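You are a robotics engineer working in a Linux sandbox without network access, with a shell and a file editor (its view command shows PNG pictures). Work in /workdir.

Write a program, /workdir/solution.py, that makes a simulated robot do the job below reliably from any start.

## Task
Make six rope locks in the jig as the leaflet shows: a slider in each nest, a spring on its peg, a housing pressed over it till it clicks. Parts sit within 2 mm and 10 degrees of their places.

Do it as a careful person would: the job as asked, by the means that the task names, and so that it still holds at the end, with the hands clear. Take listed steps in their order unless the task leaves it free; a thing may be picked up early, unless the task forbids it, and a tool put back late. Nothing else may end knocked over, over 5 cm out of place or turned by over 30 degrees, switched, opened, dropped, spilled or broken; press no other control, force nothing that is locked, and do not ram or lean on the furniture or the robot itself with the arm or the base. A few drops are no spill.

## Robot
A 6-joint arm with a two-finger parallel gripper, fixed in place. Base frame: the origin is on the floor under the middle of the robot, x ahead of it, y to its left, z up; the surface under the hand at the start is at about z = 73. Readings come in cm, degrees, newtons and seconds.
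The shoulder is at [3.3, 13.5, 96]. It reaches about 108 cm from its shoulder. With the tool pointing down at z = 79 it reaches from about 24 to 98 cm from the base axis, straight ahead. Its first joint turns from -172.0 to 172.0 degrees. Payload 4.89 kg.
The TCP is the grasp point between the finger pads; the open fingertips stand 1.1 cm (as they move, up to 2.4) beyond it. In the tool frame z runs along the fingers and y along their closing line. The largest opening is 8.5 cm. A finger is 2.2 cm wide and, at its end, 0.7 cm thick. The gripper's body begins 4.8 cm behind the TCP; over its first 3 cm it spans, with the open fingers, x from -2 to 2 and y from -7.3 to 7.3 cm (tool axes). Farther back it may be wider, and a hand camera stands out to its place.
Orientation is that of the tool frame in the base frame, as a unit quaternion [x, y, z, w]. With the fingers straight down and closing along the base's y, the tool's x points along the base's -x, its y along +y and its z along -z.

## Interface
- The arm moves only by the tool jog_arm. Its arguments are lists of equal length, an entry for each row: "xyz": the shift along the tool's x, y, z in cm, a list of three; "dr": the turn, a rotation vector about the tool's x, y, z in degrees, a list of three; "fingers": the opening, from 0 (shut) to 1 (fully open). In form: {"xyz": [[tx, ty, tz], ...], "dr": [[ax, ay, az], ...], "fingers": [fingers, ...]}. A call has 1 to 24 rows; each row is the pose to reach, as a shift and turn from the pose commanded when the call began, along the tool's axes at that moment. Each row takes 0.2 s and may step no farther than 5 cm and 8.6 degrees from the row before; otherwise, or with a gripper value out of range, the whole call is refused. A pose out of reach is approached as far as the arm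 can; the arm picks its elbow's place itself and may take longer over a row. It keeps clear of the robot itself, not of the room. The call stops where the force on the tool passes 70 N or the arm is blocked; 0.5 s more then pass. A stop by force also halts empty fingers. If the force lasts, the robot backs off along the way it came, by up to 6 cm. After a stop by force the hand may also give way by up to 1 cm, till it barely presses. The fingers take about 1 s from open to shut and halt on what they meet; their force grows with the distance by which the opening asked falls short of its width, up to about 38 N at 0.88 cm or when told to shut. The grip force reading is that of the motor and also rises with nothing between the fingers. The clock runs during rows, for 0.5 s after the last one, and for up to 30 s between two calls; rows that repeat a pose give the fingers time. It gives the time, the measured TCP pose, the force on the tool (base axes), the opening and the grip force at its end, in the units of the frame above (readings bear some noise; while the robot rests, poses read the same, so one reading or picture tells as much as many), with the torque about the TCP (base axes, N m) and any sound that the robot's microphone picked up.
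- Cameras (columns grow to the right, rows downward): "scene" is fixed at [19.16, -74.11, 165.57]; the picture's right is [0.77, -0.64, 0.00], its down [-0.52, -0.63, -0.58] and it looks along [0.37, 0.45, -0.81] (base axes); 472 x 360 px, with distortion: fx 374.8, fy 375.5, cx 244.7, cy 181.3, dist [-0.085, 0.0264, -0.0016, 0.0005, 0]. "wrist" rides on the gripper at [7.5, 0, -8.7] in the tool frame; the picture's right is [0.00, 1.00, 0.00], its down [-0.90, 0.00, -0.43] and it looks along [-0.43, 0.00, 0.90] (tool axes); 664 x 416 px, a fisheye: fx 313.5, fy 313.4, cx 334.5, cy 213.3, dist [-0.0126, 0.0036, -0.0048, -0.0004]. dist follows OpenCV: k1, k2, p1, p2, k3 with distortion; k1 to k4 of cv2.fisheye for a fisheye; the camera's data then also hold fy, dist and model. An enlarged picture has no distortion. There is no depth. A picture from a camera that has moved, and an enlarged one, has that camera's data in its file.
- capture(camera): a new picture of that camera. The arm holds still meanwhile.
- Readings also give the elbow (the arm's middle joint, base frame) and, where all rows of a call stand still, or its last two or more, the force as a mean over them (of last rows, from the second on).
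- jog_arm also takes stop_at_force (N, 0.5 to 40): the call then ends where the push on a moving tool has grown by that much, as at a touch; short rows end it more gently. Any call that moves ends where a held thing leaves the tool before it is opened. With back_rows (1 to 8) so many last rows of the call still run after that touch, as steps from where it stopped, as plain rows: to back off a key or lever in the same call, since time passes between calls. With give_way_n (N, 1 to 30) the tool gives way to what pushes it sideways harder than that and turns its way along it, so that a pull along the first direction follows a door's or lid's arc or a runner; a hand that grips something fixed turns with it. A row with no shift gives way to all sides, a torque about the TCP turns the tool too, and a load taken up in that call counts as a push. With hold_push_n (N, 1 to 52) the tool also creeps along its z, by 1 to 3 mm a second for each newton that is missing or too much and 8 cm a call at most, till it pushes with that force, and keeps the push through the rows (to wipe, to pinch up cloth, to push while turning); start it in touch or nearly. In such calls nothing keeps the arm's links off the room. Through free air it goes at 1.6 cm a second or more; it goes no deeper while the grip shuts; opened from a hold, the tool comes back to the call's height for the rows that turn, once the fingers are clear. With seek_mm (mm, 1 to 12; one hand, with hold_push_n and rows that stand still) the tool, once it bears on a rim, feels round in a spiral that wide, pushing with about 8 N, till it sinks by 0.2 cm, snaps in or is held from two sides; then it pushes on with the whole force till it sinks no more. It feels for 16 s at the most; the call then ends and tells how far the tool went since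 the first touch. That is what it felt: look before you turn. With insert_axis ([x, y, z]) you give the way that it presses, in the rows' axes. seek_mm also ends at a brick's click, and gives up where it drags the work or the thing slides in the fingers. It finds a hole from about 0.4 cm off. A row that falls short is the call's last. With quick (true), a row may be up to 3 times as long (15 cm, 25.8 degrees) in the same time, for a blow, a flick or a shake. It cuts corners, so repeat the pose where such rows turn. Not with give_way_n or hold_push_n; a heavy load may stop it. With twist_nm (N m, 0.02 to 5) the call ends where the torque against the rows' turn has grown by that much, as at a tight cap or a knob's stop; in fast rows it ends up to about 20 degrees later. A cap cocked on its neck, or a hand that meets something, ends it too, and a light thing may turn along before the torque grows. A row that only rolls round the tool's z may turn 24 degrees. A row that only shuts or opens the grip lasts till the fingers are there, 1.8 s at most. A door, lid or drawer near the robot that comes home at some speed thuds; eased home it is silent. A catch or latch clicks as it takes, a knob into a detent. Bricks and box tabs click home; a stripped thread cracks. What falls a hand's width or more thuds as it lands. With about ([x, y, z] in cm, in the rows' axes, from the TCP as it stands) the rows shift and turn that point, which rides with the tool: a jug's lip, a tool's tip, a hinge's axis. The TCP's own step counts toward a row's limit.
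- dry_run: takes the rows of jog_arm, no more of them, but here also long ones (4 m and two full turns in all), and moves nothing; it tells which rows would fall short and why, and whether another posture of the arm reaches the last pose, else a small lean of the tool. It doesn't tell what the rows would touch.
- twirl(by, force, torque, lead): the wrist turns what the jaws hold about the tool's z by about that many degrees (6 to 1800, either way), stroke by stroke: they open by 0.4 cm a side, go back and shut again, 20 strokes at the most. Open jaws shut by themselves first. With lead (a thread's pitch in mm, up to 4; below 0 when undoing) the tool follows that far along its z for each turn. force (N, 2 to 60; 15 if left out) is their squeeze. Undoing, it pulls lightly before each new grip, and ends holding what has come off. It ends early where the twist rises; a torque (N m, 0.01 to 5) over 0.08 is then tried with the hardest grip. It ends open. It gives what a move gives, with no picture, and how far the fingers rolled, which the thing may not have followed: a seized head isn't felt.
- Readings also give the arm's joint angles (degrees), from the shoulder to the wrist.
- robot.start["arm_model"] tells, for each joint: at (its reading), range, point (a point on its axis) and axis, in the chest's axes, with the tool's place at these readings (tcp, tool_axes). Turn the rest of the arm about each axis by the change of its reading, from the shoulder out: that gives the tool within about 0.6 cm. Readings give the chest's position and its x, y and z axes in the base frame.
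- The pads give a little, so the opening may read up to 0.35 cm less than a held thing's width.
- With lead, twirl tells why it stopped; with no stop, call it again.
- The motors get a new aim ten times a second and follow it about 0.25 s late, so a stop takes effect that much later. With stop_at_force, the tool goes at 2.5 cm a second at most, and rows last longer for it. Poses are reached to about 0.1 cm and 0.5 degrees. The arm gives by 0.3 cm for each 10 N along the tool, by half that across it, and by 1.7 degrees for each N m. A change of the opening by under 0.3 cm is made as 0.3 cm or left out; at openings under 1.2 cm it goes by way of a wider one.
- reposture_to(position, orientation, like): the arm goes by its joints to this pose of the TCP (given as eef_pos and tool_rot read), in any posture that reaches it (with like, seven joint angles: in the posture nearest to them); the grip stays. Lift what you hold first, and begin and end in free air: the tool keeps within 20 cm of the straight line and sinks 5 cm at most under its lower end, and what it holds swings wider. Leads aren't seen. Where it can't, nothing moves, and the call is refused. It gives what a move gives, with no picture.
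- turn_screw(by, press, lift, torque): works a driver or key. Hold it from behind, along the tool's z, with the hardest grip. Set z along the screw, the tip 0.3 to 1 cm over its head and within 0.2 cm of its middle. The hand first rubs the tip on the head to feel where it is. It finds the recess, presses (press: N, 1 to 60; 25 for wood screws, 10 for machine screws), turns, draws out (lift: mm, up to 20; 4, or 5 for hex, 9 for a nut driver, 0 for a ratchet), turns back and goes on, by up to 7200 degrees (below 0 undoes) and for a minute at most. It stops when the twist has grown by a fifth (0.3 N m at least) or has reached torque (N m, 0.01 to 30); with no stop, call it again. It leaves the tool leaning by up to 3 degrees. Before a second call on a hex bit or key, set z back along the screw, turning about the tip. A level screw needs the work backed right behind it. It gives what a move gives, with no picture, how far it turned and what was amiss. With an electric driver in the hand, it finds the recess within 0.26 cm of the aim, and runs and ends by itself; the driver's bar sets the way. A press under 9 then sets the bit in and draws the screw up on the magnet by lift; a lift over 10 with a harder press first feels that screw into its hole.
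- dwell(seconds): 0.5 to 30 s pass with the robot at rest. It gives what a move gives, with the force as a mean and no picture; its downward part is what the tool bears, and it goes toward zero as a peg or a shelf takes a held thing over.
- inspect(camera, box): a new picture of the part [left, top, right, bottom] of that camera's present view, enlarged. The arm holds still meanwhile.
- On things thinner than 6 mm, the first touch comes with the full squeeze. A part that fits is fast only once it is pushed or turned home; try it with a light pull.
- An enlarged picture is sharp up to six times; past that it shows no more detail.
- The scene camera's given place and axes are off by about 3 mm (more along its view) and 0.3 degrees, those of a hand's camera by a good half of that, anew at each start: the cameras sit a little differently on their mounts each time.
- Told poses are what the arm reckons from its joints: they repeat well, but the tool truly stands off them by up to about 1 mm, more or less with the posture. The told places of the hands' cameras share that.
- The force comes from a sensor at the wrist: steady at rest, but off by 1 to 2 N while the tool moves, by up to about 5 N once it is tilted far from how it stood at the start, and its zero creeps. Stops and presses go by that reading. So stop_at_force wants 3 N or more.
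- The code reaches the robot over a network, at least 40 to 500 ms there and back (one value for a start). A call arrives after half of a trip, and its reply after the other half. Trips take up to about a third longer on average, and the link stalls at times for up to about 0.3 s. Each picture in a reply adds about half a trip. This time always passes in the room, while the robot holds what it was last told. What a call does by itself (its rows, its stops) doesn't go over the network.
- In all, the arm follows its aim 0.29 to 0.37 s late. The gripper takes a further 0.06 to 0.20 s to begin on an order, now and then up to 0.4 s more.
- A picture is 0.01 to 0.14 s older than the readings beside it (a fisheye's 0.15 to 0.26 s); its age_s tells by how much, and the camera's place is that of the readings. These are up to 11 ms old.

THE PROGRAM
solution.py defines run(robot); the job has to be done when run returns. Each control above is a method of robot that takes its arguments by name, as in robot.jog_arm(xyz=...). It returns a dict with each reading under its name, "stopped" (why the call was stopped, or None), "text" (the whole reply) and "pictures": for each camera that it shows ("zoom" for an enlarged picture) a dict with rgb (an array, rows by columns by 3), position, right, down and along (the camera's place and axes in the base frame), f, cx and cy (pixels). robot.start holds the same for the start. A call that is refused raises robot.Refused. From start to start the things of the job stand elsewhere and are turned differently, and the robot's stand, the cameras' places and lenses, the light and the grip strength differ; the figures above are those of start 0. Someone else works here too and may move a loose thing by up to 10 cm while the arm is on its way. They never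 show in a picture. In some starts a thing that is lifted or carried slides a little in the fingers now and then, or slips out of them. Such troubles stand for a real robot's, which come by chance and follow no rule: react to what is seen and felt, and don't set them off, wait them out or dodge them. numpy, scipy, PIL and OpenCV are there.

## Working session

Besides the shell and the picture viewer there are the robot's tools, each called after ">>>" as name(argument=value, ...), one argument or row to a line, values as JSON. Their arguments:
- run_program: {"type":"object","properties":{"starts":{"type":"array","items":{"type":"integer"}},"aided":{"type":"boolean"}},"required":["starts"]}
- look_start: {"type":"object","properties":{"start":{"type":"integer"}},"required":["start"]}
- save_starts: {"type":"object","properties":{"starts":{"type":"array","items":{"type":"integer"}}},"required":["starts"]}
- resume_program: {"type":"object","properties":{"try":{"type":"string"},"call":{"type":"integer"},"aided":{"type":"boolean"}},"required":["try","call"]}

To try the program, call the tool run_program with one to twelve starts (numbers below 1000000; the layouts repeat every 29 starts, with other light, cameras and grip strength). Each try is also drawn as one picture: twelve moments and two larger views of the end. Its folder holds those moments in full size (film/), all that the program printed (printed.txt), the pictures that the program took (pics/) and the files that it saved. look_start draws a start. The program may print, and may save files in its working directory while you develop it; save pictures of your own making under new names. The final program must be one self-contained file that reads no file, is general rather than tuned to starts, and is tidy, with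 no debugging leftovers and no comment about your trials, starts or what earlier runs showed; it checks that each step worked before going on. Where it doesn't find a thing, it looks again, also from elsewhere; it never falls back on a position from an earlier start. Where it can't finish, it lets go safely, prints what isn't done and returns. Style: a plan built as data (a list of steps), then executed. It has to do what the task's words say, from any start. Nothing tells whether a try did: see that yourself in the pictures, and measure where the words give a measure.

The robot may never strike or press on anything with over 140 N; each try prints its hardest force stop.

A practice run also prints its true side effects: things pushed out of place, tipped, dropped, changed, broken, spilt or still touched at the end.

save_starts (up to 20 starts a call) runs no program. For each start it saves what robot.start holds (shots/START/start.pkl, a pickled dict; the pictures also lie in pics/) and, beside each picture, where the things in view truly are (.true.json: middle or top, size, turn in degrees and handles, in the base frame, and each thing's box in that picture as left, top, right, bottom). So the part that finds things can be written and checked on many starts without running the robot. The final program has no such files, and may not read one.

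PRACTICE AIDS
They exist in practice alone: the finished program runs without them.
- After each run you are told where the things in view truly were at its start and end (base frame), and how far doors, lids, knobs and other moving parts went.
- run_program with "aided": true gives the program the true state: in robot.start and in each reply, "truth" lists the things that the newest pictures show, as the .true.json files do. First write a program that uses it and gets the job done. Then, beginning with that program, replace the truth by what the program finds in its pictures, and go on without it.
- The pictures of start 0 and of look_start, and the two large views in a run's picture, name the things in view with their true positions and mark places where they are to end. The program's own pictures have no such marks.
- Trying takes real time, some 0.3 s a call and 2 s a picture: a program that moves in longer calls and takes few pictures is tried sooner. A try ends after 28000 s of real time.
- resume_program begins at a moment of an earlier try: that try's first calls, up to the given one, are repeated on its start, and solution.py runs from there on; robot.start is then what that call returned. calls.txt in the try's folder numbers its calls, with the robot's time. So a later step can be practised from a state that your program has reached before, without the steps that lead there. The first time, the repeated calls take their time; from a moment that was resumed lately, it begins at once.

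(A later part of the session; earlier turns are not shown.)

View /workdir/dev/last_locks.png

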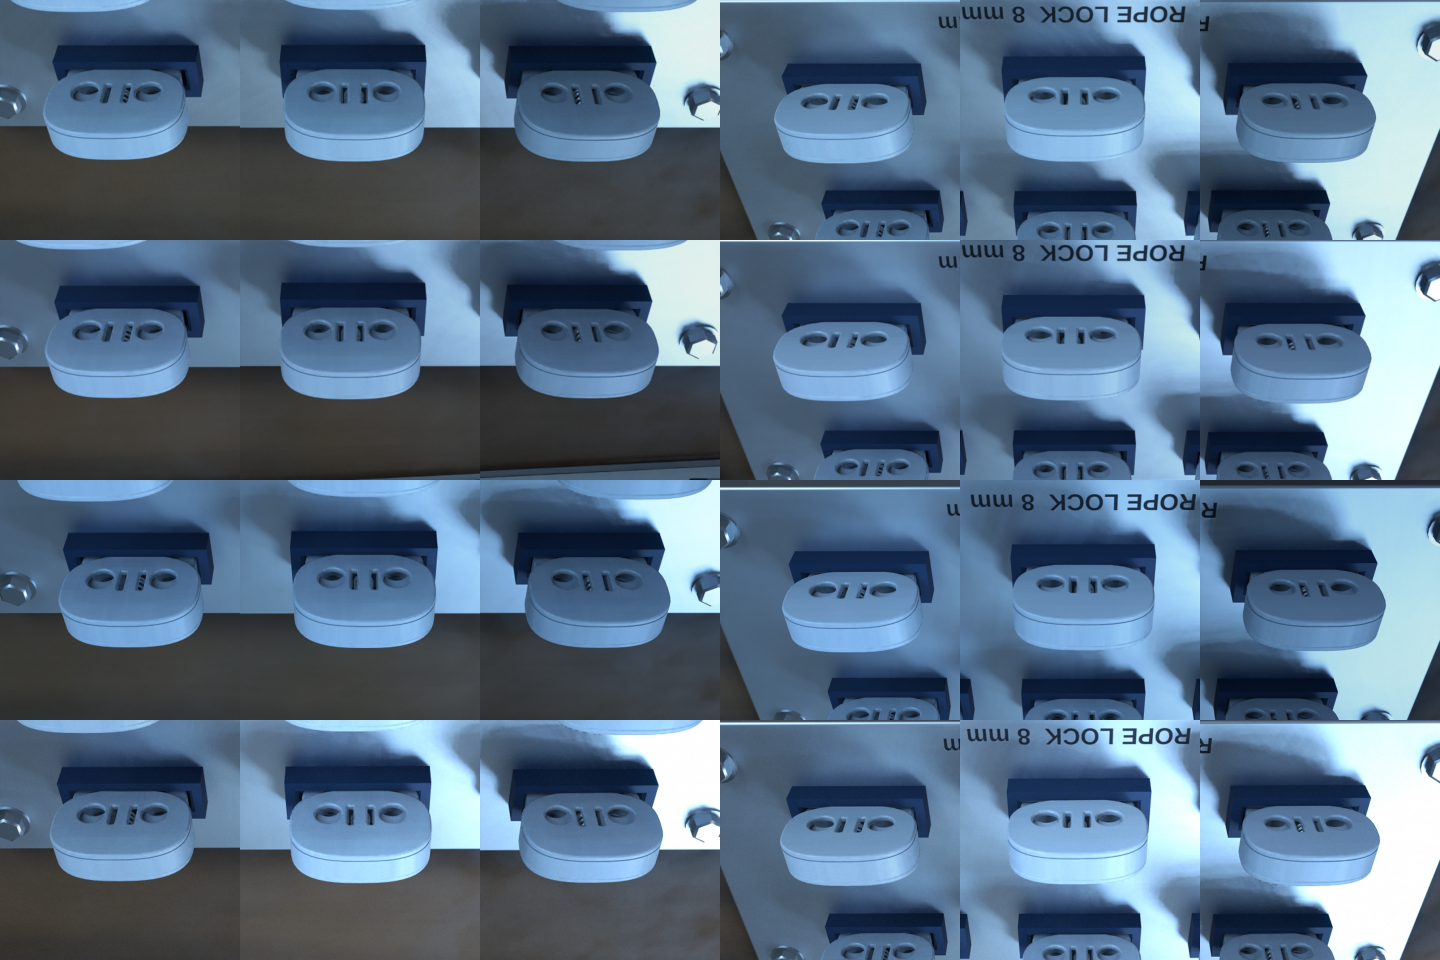

